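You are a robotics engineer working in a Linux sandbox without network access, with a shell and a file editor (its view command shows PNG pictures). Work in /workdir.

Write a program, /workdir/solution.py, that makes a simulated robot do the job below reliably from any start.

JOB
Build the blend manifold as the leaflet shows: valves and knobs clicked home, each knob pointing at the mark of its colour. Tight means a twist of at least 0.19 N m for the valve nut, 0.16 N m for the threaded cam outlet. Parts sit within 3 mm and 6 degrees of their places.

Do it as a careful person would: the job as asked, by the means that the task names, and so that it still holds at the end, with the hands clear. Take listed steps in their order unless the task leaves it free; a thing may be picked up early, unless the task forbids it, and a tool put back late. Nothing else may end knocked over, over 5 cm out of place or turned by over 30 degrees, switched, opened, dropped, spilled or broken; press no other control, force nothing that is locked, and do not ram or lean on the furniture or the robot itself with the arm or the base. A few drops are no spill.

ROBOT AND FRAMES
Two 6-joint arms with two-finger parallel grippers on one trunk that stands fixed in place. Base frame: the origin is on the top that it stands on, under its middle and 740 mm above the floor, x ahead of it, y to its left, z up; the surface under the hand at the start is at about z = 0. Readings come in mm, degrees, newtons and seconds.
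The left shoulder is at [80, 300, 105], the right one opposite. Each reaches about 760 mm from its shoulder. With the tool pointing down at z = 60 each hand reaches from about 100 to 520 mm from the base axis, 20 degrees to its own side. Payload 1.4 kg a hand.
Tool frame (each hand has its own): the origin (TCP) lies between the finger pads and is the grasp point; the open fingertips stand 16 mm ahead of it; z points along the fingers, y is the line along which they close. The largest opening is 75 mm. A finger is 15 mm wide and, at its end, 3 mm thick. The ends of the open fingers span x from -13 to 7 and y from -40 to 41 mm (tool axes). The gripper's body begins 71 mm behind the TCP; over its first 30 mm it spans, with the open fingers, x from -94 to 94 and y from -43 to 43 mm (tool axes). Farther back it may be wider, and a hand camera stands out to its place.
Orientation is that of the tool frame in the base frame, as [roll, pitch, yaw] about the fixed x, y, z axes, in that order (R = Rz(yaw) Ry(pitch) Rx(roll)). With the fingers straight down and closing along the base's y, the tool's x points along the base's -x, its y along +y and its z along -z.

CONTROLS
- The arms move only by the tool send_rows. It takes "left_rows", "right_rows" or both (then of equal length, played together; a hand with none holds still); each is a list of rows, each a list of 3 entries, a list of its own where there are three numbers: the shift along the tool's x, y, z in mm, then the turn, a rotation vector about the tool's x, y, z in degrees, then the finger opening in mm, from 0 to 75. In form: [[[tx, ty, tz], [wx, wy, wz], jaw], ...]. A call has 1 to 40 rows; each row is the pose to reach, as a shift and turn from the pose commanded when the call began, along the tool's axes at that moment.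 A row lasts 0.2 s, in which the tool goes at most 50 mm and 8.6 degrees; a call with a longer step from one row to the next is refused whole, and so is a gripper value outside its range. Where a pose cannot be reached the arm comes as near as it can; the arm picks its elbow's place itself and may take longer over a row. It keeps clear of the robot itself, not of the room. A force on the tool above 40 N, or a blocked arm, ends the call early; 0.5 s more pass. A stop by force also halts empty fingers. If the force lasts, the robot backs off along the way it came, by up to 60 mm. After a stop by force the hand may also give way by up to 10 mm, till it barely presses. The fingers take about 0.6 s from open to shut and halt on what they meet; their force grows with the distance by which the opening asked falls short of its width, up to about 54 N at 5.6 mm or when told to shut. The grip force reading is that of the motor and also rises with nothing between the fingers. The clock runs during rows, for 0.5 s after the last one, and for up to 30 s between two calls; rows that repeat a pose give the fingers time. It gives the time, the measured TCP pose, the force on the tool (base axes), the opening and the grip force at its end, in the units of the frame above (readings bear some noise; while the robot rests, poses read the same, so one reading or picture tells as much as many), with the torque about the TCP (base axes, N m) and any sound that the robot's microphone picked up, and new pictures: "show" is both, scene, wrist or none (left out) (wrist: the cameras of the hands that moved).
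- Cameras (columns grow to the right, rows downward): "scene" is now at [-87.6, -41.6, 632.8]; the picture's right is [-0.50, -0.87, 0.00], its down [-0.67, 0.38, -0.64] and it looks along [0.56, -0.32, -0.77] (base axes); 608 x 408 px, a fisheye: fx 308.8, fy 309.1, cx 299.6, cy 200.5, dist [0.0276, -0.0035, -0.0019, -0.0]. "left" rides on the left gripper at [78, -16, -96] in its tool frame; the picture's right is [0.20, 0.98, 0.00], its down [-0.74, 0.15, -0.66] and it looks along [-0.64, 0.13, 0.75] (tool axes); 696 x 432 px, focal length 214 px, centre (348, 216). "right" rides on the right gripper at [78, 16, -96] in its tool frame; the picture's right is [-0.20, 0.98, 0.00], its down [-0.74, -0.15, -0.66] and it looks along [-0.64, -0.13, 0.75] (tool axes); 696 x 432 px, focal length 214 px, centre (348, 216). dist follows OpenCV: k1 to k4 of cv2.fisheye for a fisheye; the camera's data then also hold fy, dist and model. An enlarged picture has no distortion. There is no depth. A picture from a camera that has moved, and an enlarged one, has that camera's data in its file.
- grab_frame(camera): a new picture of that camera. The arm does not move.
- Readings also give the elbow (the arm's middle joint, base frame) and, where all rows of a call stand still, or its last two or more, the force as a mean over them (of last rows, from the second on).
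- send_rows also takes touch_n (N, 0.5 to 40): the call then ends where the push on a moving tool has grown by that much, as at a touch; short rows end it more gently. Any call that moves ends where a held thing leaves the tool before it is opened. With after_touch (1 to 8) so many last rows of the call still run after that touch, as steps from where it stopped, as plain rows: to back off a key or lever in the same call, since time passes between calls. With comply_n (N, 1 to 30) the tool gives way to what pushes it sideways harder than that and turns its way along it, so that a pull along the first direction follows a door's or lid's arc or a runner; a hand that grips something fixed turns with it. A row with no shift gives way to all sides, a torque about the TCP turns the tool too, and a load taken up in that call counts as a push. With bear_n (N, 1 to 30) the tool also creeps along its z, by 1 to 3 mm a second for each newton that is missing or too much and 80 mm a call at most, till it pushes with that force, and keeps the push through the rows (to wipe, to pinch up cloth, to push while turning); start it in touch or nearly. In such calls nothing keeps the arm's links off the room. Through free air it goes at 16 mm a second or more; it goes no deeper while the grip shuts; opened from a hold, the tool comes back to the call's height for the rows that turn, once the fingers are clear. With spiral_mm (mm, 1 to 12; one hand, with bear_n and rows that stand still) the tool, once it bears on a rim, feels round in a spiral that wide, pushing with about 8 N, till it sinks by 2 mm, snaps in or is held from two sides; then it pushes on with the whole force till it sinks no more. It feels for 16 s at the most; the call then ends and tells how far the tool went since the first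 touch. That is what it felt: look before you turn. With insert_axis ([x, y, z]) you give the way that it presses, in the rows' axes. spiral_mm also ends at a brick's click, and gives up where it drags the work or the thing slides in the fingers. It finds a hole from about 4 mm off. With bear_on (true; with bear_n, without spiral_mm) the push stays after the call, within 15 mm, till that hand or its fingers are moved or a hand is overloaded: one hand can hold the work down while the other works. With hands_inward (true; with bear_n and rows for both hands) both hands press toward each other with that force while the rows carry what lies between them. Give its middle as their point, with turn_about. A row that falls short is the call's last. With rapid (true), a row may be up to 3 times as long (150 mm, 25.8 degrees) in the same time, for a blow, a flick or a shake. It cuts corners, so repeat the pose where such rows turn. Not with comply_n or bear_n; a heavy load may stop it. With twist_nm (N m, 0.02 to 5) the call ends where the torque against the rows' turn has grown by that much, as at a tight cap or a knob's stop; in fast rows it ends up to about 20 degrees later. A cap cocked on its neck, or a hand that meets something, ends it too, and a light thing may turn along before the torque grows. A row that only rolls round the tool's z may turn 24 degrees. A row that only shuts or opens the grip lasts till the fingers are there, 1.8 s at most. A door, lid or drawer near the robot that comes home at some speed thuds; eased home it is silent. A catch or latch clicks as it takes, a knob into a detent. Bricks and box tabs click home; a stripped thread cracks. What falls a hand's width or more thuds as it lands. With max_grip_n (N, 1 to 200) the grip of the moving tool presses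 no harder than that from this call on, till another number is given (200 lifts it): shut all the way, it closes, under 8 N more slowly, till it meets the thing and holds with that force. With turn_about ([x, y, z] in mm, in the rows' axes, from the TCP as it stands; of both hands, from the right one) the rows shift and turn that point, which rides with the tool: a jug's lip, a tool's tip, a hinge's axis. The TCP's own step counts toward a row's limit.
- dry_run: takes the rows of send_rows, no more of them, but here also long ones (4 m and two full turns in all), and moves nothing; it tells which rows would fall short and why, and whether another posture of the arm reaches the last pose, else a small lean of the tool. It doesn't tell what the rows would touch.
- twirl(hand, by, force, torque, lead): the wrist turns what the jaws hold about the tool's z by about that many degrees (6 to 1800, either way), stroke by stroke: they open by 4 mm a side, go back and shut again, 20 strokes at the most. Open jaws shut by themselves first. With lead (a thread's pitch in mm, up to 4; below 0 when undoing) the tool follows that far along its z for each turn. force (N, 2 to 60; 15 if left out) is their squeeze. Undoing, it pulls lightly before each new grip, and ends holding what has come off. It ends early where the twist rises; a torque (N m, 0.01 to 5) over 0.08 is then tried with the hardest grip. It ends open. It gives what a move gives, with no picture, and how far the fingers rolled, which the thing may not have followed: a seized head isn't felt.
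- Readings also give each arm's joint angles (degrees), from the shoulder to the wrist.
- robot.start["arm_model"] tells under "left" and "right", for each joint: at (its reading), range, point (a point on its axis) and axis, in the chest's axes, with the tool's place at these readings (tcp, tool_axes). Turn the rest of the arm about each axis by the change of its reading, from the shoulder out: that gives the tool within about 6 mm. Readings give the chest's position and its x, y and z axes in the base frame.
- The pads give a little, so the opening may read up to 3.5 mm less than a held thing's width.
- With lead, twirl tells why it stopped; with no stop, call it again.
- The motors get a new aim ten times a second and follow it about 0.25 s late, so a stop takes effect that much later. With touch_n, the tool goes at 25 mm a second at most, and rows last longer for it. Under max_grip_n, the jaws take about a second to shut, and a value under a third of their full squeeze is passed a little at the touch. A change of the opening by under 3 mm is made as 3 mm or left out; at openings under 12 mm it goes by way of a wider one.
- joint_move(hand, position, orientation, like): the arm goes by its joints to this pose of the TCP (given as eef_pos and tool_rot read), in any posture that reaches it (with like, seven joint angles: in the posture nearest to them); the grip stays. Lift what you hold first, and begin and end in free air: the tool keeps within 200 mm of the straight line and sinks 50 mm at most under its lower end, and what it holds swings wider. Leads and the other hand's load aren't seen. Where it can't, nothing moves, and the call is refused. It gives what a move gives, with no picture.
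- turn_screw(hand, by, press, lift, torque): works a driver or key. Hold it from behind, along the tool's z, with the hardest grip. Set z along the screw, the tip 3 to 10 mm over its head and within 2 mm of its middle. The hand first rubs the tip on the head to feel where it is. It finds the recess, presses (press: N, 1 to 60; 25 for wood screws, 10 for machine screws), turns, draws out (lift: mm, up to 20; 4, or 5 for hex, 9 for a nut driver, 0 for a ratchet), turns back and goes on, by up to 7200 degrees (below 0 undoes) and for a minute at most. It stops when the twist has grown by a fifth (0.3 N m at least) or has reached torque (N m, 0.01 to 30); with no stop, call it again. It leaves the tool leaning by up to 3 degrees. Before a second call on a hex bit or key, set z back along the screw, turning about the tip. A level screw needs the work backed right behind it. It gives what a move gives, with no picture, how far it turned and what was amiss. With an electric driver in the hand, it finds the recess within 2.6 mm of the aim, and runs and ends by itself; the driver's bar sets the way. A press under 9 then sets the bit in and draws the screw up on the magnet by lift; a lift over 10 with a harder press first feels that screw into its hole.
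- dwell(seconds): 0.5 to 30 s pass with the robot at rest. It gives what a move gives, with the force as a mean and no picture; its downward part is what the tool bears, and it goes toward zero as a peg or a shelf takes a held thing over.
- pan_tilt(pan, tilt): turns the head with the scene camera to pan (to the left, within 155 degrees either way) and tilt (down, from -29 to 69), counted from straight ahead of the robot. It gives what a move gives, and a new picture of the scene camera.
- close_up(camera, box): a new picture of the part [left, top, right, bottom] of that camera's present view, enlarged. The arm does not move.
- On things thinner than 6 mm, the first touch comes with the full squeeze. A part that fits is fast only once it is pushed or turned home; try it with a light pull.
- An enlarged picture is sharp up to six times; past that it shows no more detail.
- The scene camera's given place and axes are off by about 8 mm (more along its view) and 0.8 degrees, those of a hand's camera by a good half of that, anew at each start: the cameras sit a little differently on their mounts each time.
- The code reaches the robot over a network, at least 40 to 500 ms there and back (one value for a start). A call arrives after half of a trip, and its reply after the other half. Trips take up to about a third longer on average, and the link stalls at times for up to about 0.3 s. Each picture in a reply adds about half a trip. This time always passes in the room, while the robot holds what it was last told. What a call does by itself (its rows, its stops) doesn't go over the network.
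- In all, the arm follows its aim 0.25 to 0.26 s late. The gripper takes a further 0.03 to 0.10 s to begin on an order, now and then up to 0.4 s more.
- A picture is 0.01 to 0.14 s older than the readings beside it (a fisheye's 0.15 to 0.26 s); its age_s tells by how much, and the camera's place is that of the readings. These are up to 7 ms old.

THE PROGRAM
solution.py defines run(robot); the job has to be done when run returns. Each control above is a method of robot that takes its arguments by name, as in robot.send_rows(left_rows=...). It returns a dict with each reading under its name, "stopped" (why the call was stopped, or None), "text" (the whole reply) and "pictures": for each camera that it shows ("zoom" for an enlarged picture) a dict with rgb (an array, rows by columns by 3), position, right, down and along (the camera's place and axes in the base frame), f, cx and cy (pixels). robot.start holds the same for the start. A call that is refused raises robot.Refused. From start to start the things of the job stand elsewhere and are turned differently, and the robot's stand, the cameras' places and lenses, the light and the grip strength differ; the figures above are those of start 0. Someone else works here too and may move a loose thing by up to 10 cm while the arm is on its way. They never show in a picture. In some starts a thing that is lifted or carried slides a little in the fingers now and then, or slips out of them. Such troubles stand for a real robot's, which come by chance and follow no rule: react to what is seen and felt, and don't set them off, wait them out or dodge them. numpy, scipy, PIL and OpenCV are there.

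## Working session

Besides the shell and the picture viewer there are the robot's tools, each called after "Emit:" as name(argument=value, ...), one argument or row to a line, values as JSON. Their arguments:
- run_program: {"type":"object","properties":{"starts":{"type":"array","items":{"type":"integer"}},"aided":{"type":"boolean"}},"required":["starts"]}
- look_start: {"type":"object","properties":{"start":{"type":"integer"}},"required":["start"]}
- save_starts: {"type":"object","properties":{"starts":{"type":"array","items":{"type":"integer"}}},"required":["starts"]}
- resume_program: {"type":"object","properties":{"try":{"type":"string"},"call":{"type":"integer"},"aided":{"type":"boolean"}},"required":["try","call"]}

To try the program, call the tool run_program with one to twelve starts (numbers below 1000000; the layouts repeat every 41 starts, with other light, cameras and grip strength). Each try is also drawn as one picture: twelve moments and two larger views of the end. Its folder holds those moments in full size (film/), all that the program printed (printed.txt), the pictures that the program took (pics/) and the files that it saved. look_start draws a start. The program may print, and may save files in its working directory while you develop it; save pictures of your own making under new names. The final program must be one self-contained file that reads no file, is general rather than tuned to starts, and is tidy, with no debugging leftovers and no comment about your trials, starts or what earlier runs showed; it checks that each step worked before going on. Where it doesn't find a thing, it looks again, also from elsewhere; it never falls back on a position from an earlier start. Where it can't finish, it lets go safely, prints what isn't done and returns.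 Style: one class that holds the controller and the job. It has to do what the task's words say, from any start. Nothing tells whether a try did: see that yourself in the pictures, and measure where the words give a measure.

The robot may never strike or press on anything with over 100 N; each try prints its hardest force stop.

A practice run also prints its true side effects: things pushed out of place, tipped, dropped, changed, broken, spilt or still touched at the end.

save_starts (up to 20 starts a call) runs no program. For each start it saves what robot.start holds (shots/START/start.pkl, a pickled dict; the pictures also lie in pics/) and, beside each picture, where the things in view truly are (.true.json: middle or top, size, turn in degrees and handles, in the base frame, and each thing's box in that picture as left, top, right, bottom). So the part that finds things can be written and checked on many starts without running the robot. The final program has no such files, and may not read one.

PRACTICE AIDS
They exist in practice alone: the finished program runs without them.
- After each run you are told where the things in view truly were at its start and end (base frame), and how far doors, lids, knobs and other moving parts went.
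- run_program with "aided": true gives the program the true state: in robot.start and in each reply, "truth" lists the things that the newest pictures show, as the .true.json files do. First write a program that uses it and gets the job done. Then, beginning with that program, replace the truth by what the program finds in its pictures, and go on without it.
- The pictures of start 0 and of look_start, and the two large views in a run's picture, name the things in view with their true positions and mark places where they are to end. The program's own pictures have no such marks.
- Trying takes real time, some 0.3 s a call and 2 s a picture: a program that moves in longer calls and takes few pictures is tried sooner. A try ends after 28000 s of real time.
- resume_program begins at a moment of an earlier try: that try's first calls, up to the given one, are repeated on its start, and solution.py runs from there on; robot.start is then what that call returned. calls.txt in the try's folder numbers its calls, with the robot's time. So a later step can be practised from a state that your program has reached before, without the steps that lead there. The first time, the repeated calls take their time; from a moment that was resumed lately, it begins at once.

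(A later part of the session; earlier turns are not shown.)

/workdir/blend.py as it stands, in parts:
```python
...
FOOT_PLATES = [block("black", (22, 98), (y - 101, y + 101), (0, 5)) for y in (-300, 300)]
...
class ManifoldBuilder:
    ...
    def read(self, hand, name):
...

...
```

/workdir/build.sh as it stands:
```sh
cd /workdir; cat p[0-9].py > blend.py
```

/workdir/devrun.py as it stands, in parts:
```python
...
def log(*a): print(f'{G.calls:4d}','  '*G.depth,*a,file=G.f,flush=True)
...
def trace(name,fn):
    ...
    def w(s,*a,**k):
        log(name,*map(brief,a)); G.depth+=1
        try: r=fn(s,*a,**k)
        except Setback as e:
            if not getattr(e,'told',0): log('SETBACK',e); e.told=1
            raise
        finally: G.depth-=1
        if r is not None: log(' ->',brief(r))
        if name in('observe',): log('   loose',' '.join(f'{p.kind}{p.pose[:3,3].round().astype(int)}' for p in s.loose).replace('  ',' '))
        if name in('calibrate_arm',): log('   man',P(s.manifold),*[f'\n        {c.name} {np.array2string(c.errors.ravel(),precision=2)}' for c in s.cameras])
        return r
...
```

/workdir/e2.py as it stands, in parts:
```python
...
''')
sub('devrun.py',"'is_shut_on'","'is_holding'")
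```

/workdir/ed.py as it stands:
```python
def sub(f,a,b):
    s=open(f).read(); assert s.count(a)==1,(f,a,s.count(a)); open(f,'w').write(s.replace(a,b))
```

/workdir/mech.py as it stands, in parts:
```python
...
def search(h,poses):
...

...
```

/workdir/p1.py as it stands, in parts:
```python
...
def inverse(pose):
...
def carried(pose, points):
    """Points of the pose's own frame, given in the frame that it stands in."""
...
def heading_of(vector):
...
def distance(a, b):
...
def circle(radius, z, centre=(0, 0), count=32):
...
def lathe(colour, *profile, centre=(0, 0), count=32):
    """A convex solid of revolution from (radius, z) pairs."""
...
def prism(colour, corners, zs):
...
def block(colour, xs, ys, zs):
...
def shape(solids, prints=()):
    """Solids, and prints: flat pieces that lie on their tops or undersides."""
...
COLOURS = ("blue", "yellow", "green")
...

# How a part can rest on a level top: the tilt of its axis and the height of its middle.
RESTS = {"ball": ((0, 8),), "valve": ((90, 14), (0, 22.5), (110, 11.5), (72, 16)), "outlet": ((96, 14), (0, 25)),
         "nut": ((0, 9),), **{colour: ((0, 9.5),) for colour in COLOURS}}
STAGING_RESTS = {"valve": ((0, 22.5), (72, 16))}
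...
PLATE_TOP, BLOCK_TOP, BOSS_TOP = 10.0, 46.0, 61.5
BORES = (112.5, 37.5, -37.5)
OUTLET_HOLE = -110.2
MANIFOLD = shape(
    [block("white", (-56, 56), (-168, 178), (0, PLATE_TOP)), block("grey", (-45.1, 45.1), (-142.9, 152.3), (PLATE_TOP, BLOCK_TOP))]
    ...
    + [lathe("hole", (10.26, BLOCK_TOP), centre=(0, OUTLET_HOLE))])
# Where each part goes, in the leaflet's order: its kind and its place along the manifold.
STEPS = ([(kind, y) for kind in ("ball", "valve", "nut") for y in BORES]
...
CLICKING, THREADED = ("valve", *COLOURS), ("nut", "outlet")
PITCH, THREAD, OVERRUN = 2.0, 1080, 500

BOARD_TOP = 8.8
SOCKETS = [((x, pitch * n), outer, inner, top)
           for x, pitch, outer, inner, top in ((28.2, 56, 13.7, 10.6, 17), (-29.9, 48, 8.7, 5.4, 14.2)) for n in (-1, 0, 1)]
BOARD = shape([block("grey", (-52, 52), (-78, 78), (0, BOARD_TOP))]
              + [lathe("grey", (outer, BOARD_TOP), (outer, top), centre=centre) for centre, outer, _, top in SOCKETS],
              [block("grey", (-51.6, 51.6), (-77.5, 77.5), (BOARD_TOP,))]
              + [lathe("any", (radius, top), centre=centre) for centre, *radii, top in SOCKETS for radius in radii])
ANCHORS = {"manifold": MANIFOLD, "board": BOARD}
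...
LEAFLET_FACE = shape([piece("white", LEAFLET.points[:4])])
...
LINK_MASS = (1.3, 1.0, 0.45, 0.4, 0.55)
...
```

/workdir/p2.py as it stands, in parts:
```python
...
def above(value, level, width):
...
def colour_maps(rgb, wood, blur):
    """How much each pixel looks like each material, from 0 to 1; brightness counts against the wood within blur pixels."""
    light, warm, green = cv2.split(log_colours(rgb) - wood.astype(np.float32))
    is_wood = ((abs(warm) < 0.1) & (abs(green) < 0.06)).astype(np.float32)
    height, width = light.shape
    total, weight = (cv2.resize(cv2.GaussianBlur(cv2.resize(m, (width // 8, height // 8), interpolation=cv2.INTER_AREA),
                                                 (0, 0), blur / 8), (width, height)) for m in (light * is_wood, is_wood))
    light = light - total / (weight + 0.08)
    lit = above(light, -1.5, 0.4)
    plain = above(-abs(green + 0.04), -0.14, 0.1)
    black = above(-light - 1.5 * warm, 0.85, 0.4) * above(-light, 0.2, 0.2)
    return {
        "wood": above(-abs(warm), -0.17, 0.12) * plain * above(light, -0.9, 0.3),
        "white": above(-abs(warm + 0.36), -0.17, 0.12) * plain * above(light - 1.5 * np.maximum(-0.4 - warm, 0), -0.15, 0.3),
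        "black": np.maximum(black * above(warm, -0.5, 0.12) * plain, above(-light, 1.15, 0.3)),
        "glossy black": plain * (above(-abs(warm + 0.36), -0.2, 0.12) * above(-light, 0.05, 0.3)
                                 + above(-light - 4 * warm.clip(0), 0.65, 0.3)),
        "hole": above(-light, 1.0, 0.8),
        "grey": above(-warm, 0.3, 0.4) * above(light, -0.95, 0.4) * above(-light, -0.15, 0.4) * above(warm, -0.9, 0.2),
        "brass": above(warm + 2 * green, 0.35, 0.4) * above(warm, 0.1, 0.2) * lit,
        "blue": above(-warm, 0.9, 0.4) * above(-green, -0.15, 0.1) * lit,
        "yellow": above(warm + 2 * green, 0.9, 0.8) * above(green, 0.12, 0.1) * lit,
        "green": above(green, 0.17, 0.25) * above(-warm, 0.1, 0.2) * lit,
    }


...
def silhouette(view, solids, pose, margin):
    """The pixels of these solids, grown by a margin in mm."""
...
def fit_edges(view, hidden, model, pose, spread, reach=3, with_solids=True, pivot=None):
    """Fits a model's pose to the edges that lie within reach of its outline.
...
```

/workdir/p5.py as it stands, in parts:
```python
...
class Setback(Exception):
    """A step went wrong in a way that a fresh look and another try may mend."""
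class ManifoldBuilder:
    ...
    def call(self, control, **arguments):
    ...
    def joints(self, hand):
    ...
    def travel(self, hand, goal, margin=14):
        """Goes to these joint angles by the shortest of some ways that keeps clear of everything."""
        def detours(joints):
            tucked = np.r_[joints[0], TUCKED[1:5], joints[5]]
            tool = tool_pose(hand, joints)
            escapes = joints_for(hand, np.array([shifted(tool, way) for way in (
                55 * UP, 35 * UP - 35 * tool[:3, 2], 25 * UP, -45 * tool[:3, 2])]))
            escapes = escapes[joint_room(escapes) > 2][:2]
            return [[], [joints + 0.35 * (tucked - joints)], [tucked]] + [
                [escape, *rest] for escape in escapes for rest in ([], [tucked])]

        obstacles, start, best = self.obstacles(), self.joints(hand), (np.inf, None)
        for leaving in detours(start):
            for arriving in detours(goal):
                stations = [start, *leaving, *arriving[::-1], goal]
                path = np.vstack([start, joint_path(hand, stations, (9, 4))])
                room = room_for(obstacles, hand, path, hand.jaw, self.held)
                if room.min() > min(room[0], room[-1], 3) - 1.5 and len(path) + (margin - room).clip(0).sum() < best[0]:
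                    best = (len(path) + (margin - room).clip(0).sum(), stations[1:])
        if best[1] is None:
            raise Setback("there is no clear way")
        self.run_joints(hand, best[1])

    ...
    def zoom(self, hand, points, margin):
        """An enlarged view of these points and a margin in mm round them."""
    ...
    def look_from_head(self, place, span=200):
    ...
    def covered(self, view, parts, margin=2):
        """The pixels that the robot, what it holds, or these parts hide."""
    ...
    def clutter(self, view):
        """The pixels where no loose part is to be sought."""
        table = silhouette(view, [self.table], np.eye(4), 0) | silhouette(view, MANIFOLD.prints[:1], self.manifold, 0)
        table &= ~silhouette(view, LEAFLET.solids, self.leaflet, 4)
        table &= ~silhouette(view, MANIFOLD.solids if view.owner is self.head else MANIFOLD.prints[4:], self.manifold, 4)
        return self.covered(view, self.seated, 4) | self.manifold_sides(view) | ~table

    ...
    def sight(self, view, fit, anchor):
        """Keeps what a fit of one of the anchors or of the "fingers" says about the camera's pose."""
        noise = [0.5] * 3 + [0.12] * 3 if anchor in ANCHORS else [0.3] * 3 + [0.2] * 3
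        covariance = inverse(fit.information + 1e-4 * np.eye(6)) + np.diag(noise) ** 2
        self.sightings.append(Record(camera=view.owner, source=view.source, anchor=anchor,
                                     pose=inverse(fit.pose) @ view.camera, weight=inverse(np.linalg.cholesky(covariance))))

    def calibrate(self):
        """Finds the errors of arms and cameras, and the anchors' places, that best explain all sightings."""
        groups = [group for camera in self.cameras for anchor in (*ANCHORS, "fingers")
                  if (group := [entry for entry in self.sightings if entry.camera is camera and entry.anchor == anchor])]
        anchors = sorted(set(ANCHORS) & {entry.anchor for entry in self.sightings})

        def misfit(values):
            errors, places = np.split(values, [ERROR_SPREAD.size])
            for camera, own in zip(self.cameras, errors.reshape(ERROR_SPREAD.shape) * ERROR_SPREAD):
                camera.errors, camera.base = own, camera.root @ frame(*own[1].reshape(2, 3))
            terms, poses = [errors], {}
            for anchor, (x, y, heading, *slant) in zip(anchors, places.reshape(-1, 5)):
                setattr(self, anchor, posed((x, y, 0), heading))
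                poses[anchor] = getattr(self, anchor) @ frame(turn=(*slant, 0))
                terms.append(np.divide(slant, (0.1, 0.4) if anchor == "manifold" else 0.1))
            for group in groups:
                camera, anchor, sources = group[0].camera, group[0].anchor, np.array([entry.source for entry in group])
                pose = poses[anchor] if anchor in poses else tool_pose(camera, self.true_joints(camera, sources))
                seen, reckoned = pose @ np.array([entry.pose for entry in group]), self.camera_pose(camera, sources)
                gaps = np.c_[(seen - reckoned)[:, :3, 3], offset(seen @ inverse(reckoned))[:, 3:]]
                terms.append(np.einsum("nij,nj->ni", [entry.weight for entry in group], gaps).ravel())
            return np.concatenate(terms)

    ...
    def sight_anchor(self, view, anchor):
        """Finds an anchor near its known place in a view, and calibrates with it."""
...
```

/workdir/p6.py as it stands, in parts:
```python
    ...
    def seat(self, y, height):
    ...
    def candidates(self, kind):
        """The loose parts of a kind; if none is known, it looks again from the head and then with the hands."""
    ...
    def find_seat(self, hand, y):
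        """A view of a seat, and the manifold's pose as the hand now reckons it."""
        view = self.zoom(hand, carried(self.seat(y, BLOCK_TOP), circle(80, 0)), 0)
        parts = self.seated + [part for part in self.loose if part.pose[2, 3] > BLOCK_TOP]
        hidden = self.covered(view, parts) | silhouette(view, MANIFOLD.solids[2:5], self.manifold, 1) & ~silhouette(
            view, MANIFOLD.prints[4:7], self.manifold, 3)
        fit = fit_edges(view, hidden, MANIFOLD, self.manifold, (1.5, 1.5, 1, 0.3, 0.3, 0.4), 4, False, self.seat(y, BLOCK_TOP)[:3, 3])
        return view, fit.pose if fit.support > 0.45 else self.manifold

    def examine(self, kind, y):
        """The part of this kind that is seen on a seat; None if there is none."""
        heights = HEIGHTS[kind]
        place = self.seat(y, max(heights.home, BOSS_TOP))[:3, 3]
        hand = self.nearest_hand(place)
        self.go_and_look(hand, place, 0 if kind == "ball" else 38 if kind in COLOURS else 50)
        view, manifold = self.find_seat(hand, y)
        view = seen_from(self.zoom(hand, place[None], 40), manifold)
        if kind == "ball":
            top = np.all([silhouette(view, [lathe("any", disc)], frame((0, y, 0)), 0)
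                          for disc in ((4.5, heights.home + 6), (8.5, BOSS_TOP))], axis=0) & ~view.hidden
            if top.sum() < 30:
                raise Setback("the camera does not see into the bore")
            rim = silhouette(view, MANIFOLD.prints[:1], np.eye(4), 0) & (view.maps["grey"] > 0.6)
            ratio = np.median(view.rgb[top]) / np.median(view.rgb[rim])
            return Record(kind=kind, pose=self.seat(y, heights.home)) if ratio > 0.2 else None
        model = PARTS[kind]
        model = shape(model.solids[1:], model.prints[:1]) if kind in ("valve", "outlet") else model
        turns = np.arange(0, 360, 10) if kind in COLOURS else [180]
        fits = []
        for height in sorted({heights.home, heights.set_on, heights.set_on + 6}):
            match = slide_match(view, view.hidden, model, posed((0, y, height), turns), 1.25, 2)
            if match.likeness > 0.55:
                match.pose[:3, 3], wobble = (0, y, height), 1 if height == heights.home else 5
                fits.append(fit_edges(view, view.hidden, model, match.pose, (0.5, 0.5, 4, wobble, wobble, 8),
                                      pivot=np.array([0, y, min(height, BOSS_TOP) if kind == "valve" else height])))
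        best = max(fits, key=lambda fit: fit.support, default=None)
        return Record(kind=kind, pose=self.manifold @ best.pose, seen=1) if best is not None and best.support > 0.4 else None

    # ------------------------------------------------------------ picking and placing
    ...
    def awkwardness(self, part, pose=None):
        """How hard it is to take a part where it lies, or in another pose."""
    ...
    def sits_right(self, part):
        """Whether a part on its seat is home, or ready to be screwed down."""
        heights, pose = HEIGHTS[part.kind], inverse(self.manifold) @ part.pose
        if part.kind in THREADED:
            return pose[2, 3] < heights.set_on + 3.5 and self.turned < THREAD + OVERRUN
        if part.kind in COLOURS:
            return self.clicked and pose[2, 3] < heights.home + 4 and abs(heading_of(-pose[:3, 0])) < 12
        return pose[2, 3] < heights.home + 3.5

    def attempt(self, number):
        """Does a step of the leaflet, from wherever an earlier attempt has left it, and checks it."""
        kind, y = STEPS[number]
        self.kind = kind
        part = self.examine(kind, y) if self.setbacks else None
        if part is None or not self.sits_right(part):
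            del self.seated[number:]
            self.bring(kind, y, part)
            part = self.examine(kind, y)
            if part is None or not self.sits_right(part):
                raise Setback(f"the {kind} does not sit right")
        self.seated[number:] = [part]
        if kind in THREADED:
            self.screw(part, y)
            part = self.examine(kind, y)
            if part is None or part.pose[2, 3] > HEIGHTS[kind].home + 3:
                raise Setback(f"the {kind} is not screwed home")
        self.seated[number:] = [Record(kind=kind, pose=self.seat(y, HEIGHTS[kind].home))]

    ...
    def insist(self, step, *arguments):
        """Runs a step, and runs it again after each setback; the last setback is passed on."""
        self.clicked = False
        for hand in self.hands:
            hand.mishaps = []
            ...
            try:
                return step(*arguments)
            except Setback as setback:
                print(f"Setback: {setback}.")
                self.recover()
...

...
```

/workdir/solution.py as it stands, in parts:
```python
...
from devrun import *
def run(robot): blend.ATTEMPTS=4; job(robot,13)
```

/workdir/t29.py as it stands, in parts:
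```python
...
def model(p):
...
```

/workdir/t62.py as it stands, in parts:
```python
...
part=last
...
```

```bash
cd /workdir; python - <<'E'
import glob,re,numpy as np
out=[]
for f in sorted(glob.glob('runs/043*/log.txt')):
    L=open(f).read().split('\n'); cur=None
    for l in L:
        if re.match(r' *\d+ +screw ',l): cur=[('nut' if 'nut' in l else 'out'),[],[]]
        elif cur and (m:=re.search(r"twist_nm': ([\d.]+).* Tz (-?[\d.]+)",l)): cur[1 if m[1]=='0.15' else 2].append(float(m[2]))
        elif cur and re.match(r' *\d+ +examine ',l): out.append(cur); cur=None
for k in('nut','out'):
    R=[c for c in out if c[0]==k]; print(k,'running',np.percentile([np.median(c[1]) for c in R],[0,50,100]).round(2),'peak',np.sort([max(c[2]) for c in R]).round(2).tolist(),'excess',np.sort([max(c[2])-np.median(c[1]) for c in R]).round(2).tolist())
E
```

```text
nut running [0.04 0.06 0.09] peak [0.31, 0.32, 0.33, 0.33, 0.33, 0.33, 0.34, 0.34, 0.35, 0.35, 0.35, 0.36, 0.36, 0.36, 0.36, 0.37, 0.37, 0.37, 0.37, 0.37, 0.37, 0.38, 0.38, 0.38, 0.38, 0.38, 0.38, 0.39, 0.39, 0.4, 0.41, 0.41, 0.43] excess [0.25, 0.25, 0.26, 0.27, 0.27, 0.27, 0.27, 0.28, 0.28, 0.29, 0.29, 0.29, 0.29, 0.29, 0.29, 0.29, 0.3, 0.3, 0.3, 0.31, 0.31, 0.31, 0.31, 0.31, 0.31, 0.33, 0.33, 0.33, 0.33, 0.34, 0.35, 0.35, 0.37]
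out running [0.04 0.05 0.09] peak [0.29, 0.31, 0.31, 0.31, 0.32, 0.33, 0.33, 0.34, 0.46] excess [0.24, 0.25, 0.25, 0.26, 0.26, 0.27, 0.29, 0.29, 0.4]
```

```bash
cd /workdir && awk 'length>120 {print FILENAME":"FNR": "$0}' p[0-9].py
```

```text
p1.py:144:     "nut": shape([lathe("black", (21.1, -9), (21.1, 8), (20.3, 9))], [lathe("any", (9.6, 9)), lathe("any", (15.5, -9))]),
p1.py:158: TUMBLED = {"nut": ((90, 21), (180, 9)), "outlet": ((180, 25),), **{colour: ((90, 16), (180, 9.5)) for colour in COLOURS}}
p1.py:166:     [block("white", (-56, 56), (-168, 178), (0, PLATE_TOP)), block("grey", (-45.1, 45.1), (-142.9, 152.3), (PLATE_TOP, BLOCK_TOP))]
p1.py:178: HEIGHTS = {kind: Record(look=clear + 25, clear=clear, near=near, set_on=set_on, home=home, low=set_on if kind == "ball" else home)
p1.py:187:            for x, pitch, outer, inner, top in ((28.2, 56, 13.7, 10.6, 17), (-29.9, 48, 8.7, 5.4, 14.2)) for n in (-1, 0, 1)]
p1.py:308:         lever = sum(mass * (centre - origins[joint]) for mass, centre in zip(LINK_MASS[joint - 1:], centres[joint - 1:]))
p2.py:26:     """How much each pixel looks like each material, from 0 to 1; brightness counts against the wood within blur pixels."""
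p2.py:31:                                                  (0, 0), blur / 8), (width, height)) for m in (light * is_wood, is_wood))
p2.py:38:         "white": above(-abs(warm + 0.36), -0.17, 0.12) * plain * above(light - 1.5 * np.maximum(-0.4 - warm, 0), -0.15, 0.3),
p2.py:54:     return Record(rgb=rgb, maps=colour_maps(rgb, wood, 40 * picture["f"] / max(camera[2, 3], 150)), camera=camera, f=picture["f"],
p2.py:164:         contrast = np.linalg.norm(rgb[:, :-6] - rgb[:, 6:], axis=2) / (0.45 * np.linalg.norm(rgb, axis=2).mean(1, keepdims=True) + 10)
p3.py:25:         solids = sorted(model.solids, key=lambda solid: -distance(carried(pose, solid.points.mean(0)), view.camera[:3, 3]))
p4.py:35:     return Record(walls=[np.unique(ConvexHull(points).equations.round(4), axis=0).astype(np.float32) for points in walls],
p4.py:125:         choices += [(lean, 12, side * pointer) for lean in range(-55, 56, 10) for side in (-1, 1) for pointer in (45, 80, 100, 135)]
p5.py:6: ERROR_SPREAD = np.array(2 * [[(3, 3, 6, 0.3, 0.3, 0.3), (6, 6, 2, 0.3, 0.7, 0.3), (0.7, 0.4, 0.4, 2, 2, 3), (0.05,) * 6]]
p5.py:277:         return silhouette(view, MANIFOLD.solids, self.manifold, 2.5) & ~silhouette(view, MANIFOLD.prints[:1], self.manifold, 0)
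p5.py:283:         table &= ~silhouette(view, MANIFOLD.solids if view.owner is self.head else MANIFOLD.prints[4:], self.manifold, 4)
p5.py:288:         for pose, model, top in ((self.manifold, MANIFOLD.prints[0], BLOCK_TOP), (self.board, BOARD.solids[0], BOARD_TOP)):
p5.py:373:                                      pose=inverse(fit.pose) @ view.camera, weight=inverse(np.linalg.cholesky(covariance))))
p5.py:378:                   if (group := [entry for entry in self.sightings if entry.camera is camera and entry.anchor == anchor])]
p5.py:441:             self.travel(hand, postures.pop(np.argmin([abs(posture - self.joints(hand)).max() for posture in postures])), 55)
p5.py:457:         """Brings a scene view up to date with the calibration; gives the mask of all but the table round the manifold."""
p5.py:469:             self.leaflet = fit_edges(overview, hidden, LEAFLET_FACE, self.leaflet, (10, 10, 0.01, 0.01, 0.01, 3), 8).pose
p5.py:487:             if self.manifold is not None and self.sight_anchor(self.look_from_head(self.manifold[:3, 3], 170), "manifold"):
p6.py:127:         fit = fit_edges(view, hidden, MANIFOLD, self.manifold, (1.5, 1.5, 1, 0.3, 0.3, 0.4), 4, False, self.seat(y, BLOCK_TOP)[:3, 3])
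p6.py:157:         return Record(kind=kind, pose=self.manifold @ best.pose, seen=1) if best is not None and best.support > 0.4 else None
p6.py:213:         turns = (0.01, 0.01, 0.01) if kind == "ball" else (4 if kind == "valve" else 0.7, 6, 6 if kind in COLOURS else 0.01)
p6.py:319:             part = part or min(self.candidates(kind), key=lambda part: (part.pose[2, 3] < BLOCK_TOP, self.awkwardness(part)))
p6.py:357:                     best = Record(merit=merit, hand=hand, hold=hold, headings=stroke[max(len(stroke) - 51, 0) // 2:][:51])
```

```bash
cd /workdir && python - <<'E'
from ed import sub
sub('p1.py','''    "nut": shape([lathe("black", (21.1, -9), (21.1, 8), (20.3, 9))], [lathe("any", (9.6, 9)), lathe("any", (15.5, -9))]),
''','''    "nut": shape([lathe("black", (21.1, -9), (21.1, 8), (20.3, 9))],
                 [lathe("any", (9.6, 9)), lathe("any", (15.5, -9))]),
''')
sub('p1.py','''TUMBLED = {"nut": ((90, 21), (180, 9)), "outlet": ((180, 25),), **{colour: ((90, 16), (180, 9.5)) for colour in COLOURS}}
''','''TUMBLED = {"nut": ((90, 21), (180, 9)), "outlet": ((180, 25),), **dict.fromkeys(COLOURS, ((90, 16), (180, 9.5)))}
''')
sub('p1.py','''"nut": ((0, 9),), **{colour: ((0, 9.5),) for colour in COLOURS}}''','''"nut": ((0, 9),), **dict.fromkeys(COLOURS, ((0, 9.5),))}''')
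sub('p1.py','''# How a part can rest on a level top: the tilt of its axis and the height of its middle.
''','''# How a part rests on a level top (the tilt of its axis, the height of its middle): as found, as set down, after a fall.
''')
s=open('p1.py').read()
a=s.index('MANIFOLD = shape('); b=s.index('# Where each part goes')
s=s[:a]+'''BLOCK_SPAN = ((-45.1, 45.1), (-142.9, 152.3))
BLOCK_FACE = [block("grey", *BLOCK_SPAN, (BLOCK_TOP,))]
BOSSES = [lathe("grey", (15.5, BLOCK_TOP), (15.5, BOSS_TOP), centre=(0, y)) for y in BORES]
BARBS = [block("black", (45, 78), (y - 7, y + 7), (18, 34)) for y in BORES]
MARKS = [prism(colour, [(-24.5, y), (-42.9, y + 15.4), (-42.9, y - 15.4)], (BLOCK_TOP,))
         for colour, y in zip(COLOURS, BORES)]
BORE_MOUTHS = [lathe("hole", (10.37, BOSS_TOP - 1.7), centre=(0, y)) for y in BORES]
MOUTHS = BORE_MOUTHS + [lathe("hole", (10.26, BLOCK_TOP), centre=(0, OUTLET_HOLE))]
MANIFOLD = shape([block("white", (-56, 56), (-168, 178), (0, PLATE_TOP)),
                  block("grey", *BLOCK_SPAN, (PLATE_TOP, BLOCK_TOP)), *BOSSES, *BARBS], BLOCK_FACE + MARKS + MOUTHS)
'''+s[b:]
open('p1.py','w').write(s)
sub('p1.py','''HEIGHTS = {kind: Record(look=clear + 25, clear=clear, near=near, set_on=set_on, home=home, low=set_on if kind == "ball" else home)
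''','''HEIGHTS = {kind: Record(look=clear + 25, clear=clear, near=near, set_on=set_on, home=home,
                        low=set_on if kind == "ball" else home)
''')
sub('p1.py','''PITCH, THREAD, OVERRUN = 2.0, 1080, 500
''','''PITCH, THREAD, OVERRUN = 2.0, 1080, 500
PLACE_TOLERANCE, TURN_TOLERANCE = 3, 6
''')
sub('p1.py','''SOCKETS = [((x, pitch * n), outer, inner, top)
           for x, pitch, outer, inner, top in ((28.2, 56, 13.7, 10.6, 17), (-29.9, 48, 8.7, 5.4, 14.2)) for n in (-1, 0, 1)]
''','''SOCKETS = [((x, pitch * n), outer, inner, top)
           for x, pitch, outer, inner, top in ((28.2, 56, 13.7, 10.6, 17), (-29.9, 48, 8.7, 5.4, 14.2))
           for n in (-1, 0, 1)]
''')
sub('p1.py','''        lever = sum(mass * (centre - origins[joint]) for mass, centre in zip(LINK_MASS[joint - 1:], centres[joint - 1:]))
''','''        lever = sum(mass * (centre - origins[joint]) for mass, centre in list(zip(LINK_MASS, centres))[joint - 1:])
''')
sub('p2.py','''    """How much each pixel looks like each material, from 0 to 1; brightness counts against the wood within blur pixels."""
''','''    """How much each pixel looks like each material, from 0 to 1; brightness counts against the wood round it."""
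    def smoothed(image):
        small = cv2.resize(image, (width // 8, height // 8), interpolation=cv2.INTER_AREA)
        return cv2.resize(cv2.GaussianBlur(small, (0, 0), blur / 8), (width, height))

''')
s=open('p2.py').read()
a=s.index('    total, weight = (cv2.resize('); b=s.index('    lit = above(')
s=s[:a]+'    light = light - smoothed(light * is_wood) / (smoothed(is_wood) + 0.08)\n'+s[b:]
open('p2.py','w').write(s)
sub('p2.py','''        "white": above(-abs(warm + 0.36), -0.17, 0.12) * plain * above(light - 1.5 * np.maximum(-0.4 - warm, 0), -0.15, 0.3),
''','''        "white": (above(-abs(warm + 0.36), -0.17, 0.12) * plain
                  * above(light - 1.5 * np.maximum(-0.4 - warm, 0), -0.15, 0.3)),
''')
sub('p2.py','''    return Record(rgb=rgb, maps=colour_maps(rgb, wood, 40 * picture["f"] / max(camera[2, 3], 150)), camera=camera, f=picture["f"],
                  middle=np.array([picture["cx"], picture["cy"]]) - 0.5)
''','''    return Record(rgb=rgb, maps=colour_maps(rgb, wood, 40 * picture["f"] / max(camera[2, 3], 150)),
                  camera=camera, f=picture["f"], middle=np.array([picture["cx"], picture["cy"]]) - 0.5)
''')
sub('p2.py','''        contrast = np.linalg.norm(rgb[:, :-6] - rgb[:, 6:], axis=2) / (0.45 * np.linalg.norm(rgb, axis=2).mean(1, keepdims=True) + 10)
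''','''        brightness = np.linalg.norm(rgb, axis=2).mean(1, keepdims=True)
        contrast = np.linalg.norm(rgb[:, :-6] - rgb[:, 6:], axis=2) / (0.45 * brightness + 10)
''')
sub('p3.py','''        solids = sorted(model.solids, key=lambda solid: -distance(carried(pose, solid.points.mean(0)), view.camera[:3, 3]))
''','''        eye = carried(inverse(pose), view.camera[:3, 3])
        solids = sorted(model.solids, key=lambda solid: -distance(solid.points.mean(0), eye))
''')
sub('p4.py','''    return Record(walls=[np.unique(ConvexHull(points).equations.round(4), axis=0).astype(np.float32) for points in walls],
''','''    return Record(walls=[np.float32(np.unique(ConvexHull(points).equations.round(4), axis=0)) for points in walls],
''')
sub('p4.py','''        choices += [(lean, 12, side * pointer) for lean in range(-55, 56, 10) for side in (-1, 1) for pointer in (45, 80, 100, 135)]
''','''        choices += [(lean, 12, side * pointer)
                    for lean in range(-55, 56, 10) for side in (-1, 1) for pointer in (45, 80, 100, 135)]
''')
sub('p5.py','''ERROR_SPREAD = np.array(2 * [[(3, 3, 6, 0.3, 0.3, 0.3), (6, 6, 2, 0.3, 0.7, 0.3), (0.7, 0.4, 0.4, 2, 2, 3), (0.05,) * 6]]
                        + [[(6, 6, 14, 0.7, 0.7, 0.7), (2, 2, 1, 0.2, 0.2, 0.2), (1,) * 6, (1,) * 6]])
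''','''HAND_SPREAD = [(3, 3, 6, 0.3, 0.3, 0.3), (6, 6, 2, 0.3, 0.7, 0.3), (0.7, 0.4, 0.4, 2, 2, 3), (0.05,) * 6]
HEAD_SPREAD = [(6, 6, 14, 0.7, 0.7, 0.7), (2, 2, 1, 0.2, 0.2, 0.2), (1,) * 6, (1,) * 6]
ERROR_SPREAD = np.array([HAND_SPREAD, HAND_SPREAD, HEAD_SPREAD])
''')
sub('p5.py','~silhouette(view, MANIFOLD.prints[:1], self.manifold, 0)\n\n','~silhouette(view, BLOCK_FACE, self.manifold, 0)\n\n')
sub('p5.py','| silhouette(view, MANIFOLD.prints[:1], self.manifold, 0)','| silhouette(view, BLOCK_FACE, self.manifold, 0)')
sub('p5.py','else MANIFOLD.prints[4:], self.manifold, 4)','else MOUTHS, self.manifold, 4)')
sub('p5.py','((self.manifold, MANIFOLD.prints[0], BLOCK_TOP), (self.board, BOARD.solids[0], BOARD_TOP))','((self.manifold, BLOCK_FACE[0], BLOCK_TOP), (self.board, BOARD.solids[0], BOARD_TOP))')
sub('p5.py','''        self.sightings.append(Record(camera=view.owner, source=view.source, anchor=anchor,
                                     pose=inverse(fit.pose) @ view.camera, weight=inverse(np.linalg.cholesky(covariance))))
''','''        pose, weight = inverse(fit.pose) @ view.camera, inverse(np.linalg.cholesky(covariance))
        self.sightings.append(Record(camera=view.owner, source=view.source, anchor=anchor, pose=pose, weight=weight))
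''')
sub('p5.py','''        groups = [group for camera in self.cameras for anchor in (*ANCHORS, "fingers")
                  if (group := [entry for entry in self.sightings if entry.camera is camera and entry.anchor == anchor])]
''','''        groups = [[entry for entry in self.sightings if entry.camera is camera and entry.anchor == anchor]
                  for camera in self.cameras for anchor in (*ANCHORS, "fingers")]
''')
sub('p5.py','            for group in groups:\n','            for group in filter(None, groups):\n')
sub('p5.py','''            self.travel(hand, postures.pop(np.argmin([abs(posture - self.joints(hand)).max() for posture in postures])), 55)
''','''            nearest = np.argmin(abs(np.array(postures) - self.joints(hand)).max(1))
            self.travel(hand, postures.pop(nearest), 55)
''')
sub('p5.py','''"""Brings a scene view up to date with the calibration; gives the mask of all but the table round the manifold."""''','''"""Brings a scene view up to date with the calibration; masks all but the table round the manifold."""''')
sub('p5.py','''            self.leaflet = fit_edges(overview, hidden, LEAFLET_FACE, self.leaflet, (10, 10, 0.01, 0.01, 0.01, 3), 8).pose
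''','''            fit = fit_edges(overview, hidden, LEAFLET_FACE, self.leaflet, (10, 10, 0.01, 0.01, 0.01, 3), 8)
            self.leaflet = fit.pose
''')
sub('p5.py','''            if self.manifold is not None and self.sight_anchor(self.look_from_head(self.manifold[:3, 3], 170), "manifold"):
                return overview
''','''            if self.manifold is None:
                continue
            if self.sight_anchor(self.look_from_head(self.manifold[:3, 3], 170), "manifold"):
                return overview
''')
sub('p6.py','''        view = self.zoom(hand, carried(self.seat(y, BLOCK_TOP), circle(80, 0)), 0)
''','''        seat = self.seat(y, BLOCK_TOP)
        view = self.zoom(hand, carried(seat, circle(80, 0)), 0)
''')
sub('p6.py','''        hidden = self.covered(view, parts) | silhouette(view, MANIFOLD.solids[2:5], self.manifold, 1) & ~silhouette(
            view, MANIFOLD.prints[4:7], self.manifold, 3)
        fit = fit_edges(view, hidden, MANIFOLD, self.manifold, (1.5, 1.5, 1, 0.3, 0.3, 0.4), 4, False, self.seat(y, BLOCK_TOP)[:3, 3])
''','''        bosses = silhouette(view, BOSSES, self.manifold, 1) & ~silhouette(view, BORE_MOUTHS, self.manifold, 3)
        fit = fit_edges(view, self.covered(view, parts) | bosses, MANIFOLD, self.manifold,
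                        (1.5, 1.5, 1, 0.3, 0.3, 0.4), 4, False, seat[:3, 3])
''')
sub('p6.py','silhouette(view, MANIFOLD.prints[:1], np.eye(4), 0)','silhouette(view, BLOCK_FACE, np.eye(4), 0)')
sub('p6.py','''        best = max(fits, key=lambda fit: fit.support, default=None)
        return Record(kind=kind, pose=self.manifold @ best.pose, seen=1) if best is not None and best.support > 0.4 else None
''','''        best = max(fits, key=lambda fit: fit.support, default=Record(support=0))
        return Record(kind=kind, pose=self.manifold @ best.pose, seen=1) if best.support > 0.4 else None
''')
sub('p6.py','''        turns = (0.01, 0.01, 0.01) if kind == "ball" else (4 if kind == "valve" else 0.7, 6, 6 if kind in COLOURS else 0.01)
''','''        turns = {"ball": (0.01, 0.01, 0.01), "valve": (4, 6, 0.01)}.get(kind, (0.7, 6, 6 if kind in COLOURS else 0.01))
''')
sub('p6.py','''            part = part or min(self.candidates(kind), key=lambda part: (part.pose[2, 3] < BLOCK_TOP, self.awkwardness(part)))
''','''            part = part or min(self.candidates(kind),
                               key=lambda other: (other.pose[2, 3] < BLOCK_TOP, self.awkwardness(other)))
''')
sub('p6.py','''                    best = Record(merit=merit, hand=hand, hold=hold, headings=stroke[max(len(stroke) - 51, 0) // 2:][:51])
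''','''                    middle = stroke[max(len(stroke) - 51, 0) // 2:][:51]
                    best = Record(merit=merit, hand=hand, hold=hold, headings=middle)
''')
sub('p6.py','''            return pose[2, 3] < heights.set_on + 3.5 and self.turned < THREAD + OVERRUN
        if part.kind in COLOURS:
            return self.clicked and pose[2, 3] < heights.home + 4 and abs(heading_of(-pose[:3, 0])) < 12
        return pose[2, 3] < heights.home + 3.5
''','''            return pose[2, 3] < heights.set_on + PLACE_TOLERANCE and self.turned < THREAD + OVERRUN
        if part.kind in COLOURS and not (self.clicked and abs(heading_of(-pose[:3, 0])) < TURN_TOLERANCE):
            return False
        return pose[2, 3] < heights.home + PLACE_TOLERANCE
''')
sub('p6.py','HEIGHTS[kind].home + 3:','HEIGHTS[kind].home + PLACE_TOLERANCE:')
E
sh build.sh; awk 'length>120 {print FILENAME":"FNR": "$0}' p[0-9].py; grep -n "MANIFOLD.prints\|MANIFOLD.solids\[" p*.py; python t62.py | tail -3; sed -n '/def screw/,/def sits_right/p' p6.py | head -5
```

```text
   closely ('[167.5 -26.9  25.4] t180 h180', np.float64(1.32))
{hand=left hold=[-4.5 -0.  17.8] t38 h-180 stage=[400. 100.  14.] t96 h-90 cost=15.58}
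{hand=right hold=[-7.6 -0.  17.4] t130 h-0 stage=None cost=5.81}
    def screw(self, part, y):
        """Screws a part down stroke by stroke, until the twist shows that it is tight."""
        def tools(headings):
            sunk = np.minimum(PITCH * (self.turned + stroke[0] - headings) / 360, heights.set_on - heights.home)
            seats = shifted(posed((0, y, heights.set_on), 180 + headings), -np.multiply.outer(sunk, UP))
```

```bash
cd /workdir && python - <<'E'
from ed import sub
sub('p6.py','''        """Runs a step, and runs it again after each setback; the last setback is passed on."""''','''        """Runs a step, and runs it again after each setback or degenerate fit, up to a limit."""''')
sub('p6.py','''            except Setback as setback:
                print(f"Setback: {setback}.")''','''            except (Setback, ValueError) as setback:
                print(f"Setback: {setback}.")''')
sub('p5.py','''        obstacles, start, best = self.obstacles(), self.joints(hand), (np.inf, None)
''','''        if np.isnan(goal).any():
            raise Setback("a pose is out of reach")
        obstacles, start, best = self.obstacles(), self.joints(hand), (np.inf, None)
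''')
sub('devrun.py',"        except Setback as e:\n","        except ValueError as e:\n            log('VALUEERROR',traceback.format_exc()); raise\n        except Setback as e:\n")
E
sh build.sh; sed -i 's/blend.ATTEMPTS=4; //' stub_job.txt; cp stub_job.txt solution.py; cat solution.py
```

```text
import os; os.environ["OPENBLAS_NUM_THREADS"]="1"
import sys; sys.path.insert(0,'/workdir')
from devrun import *
def run(robot): job(robot,13)
```

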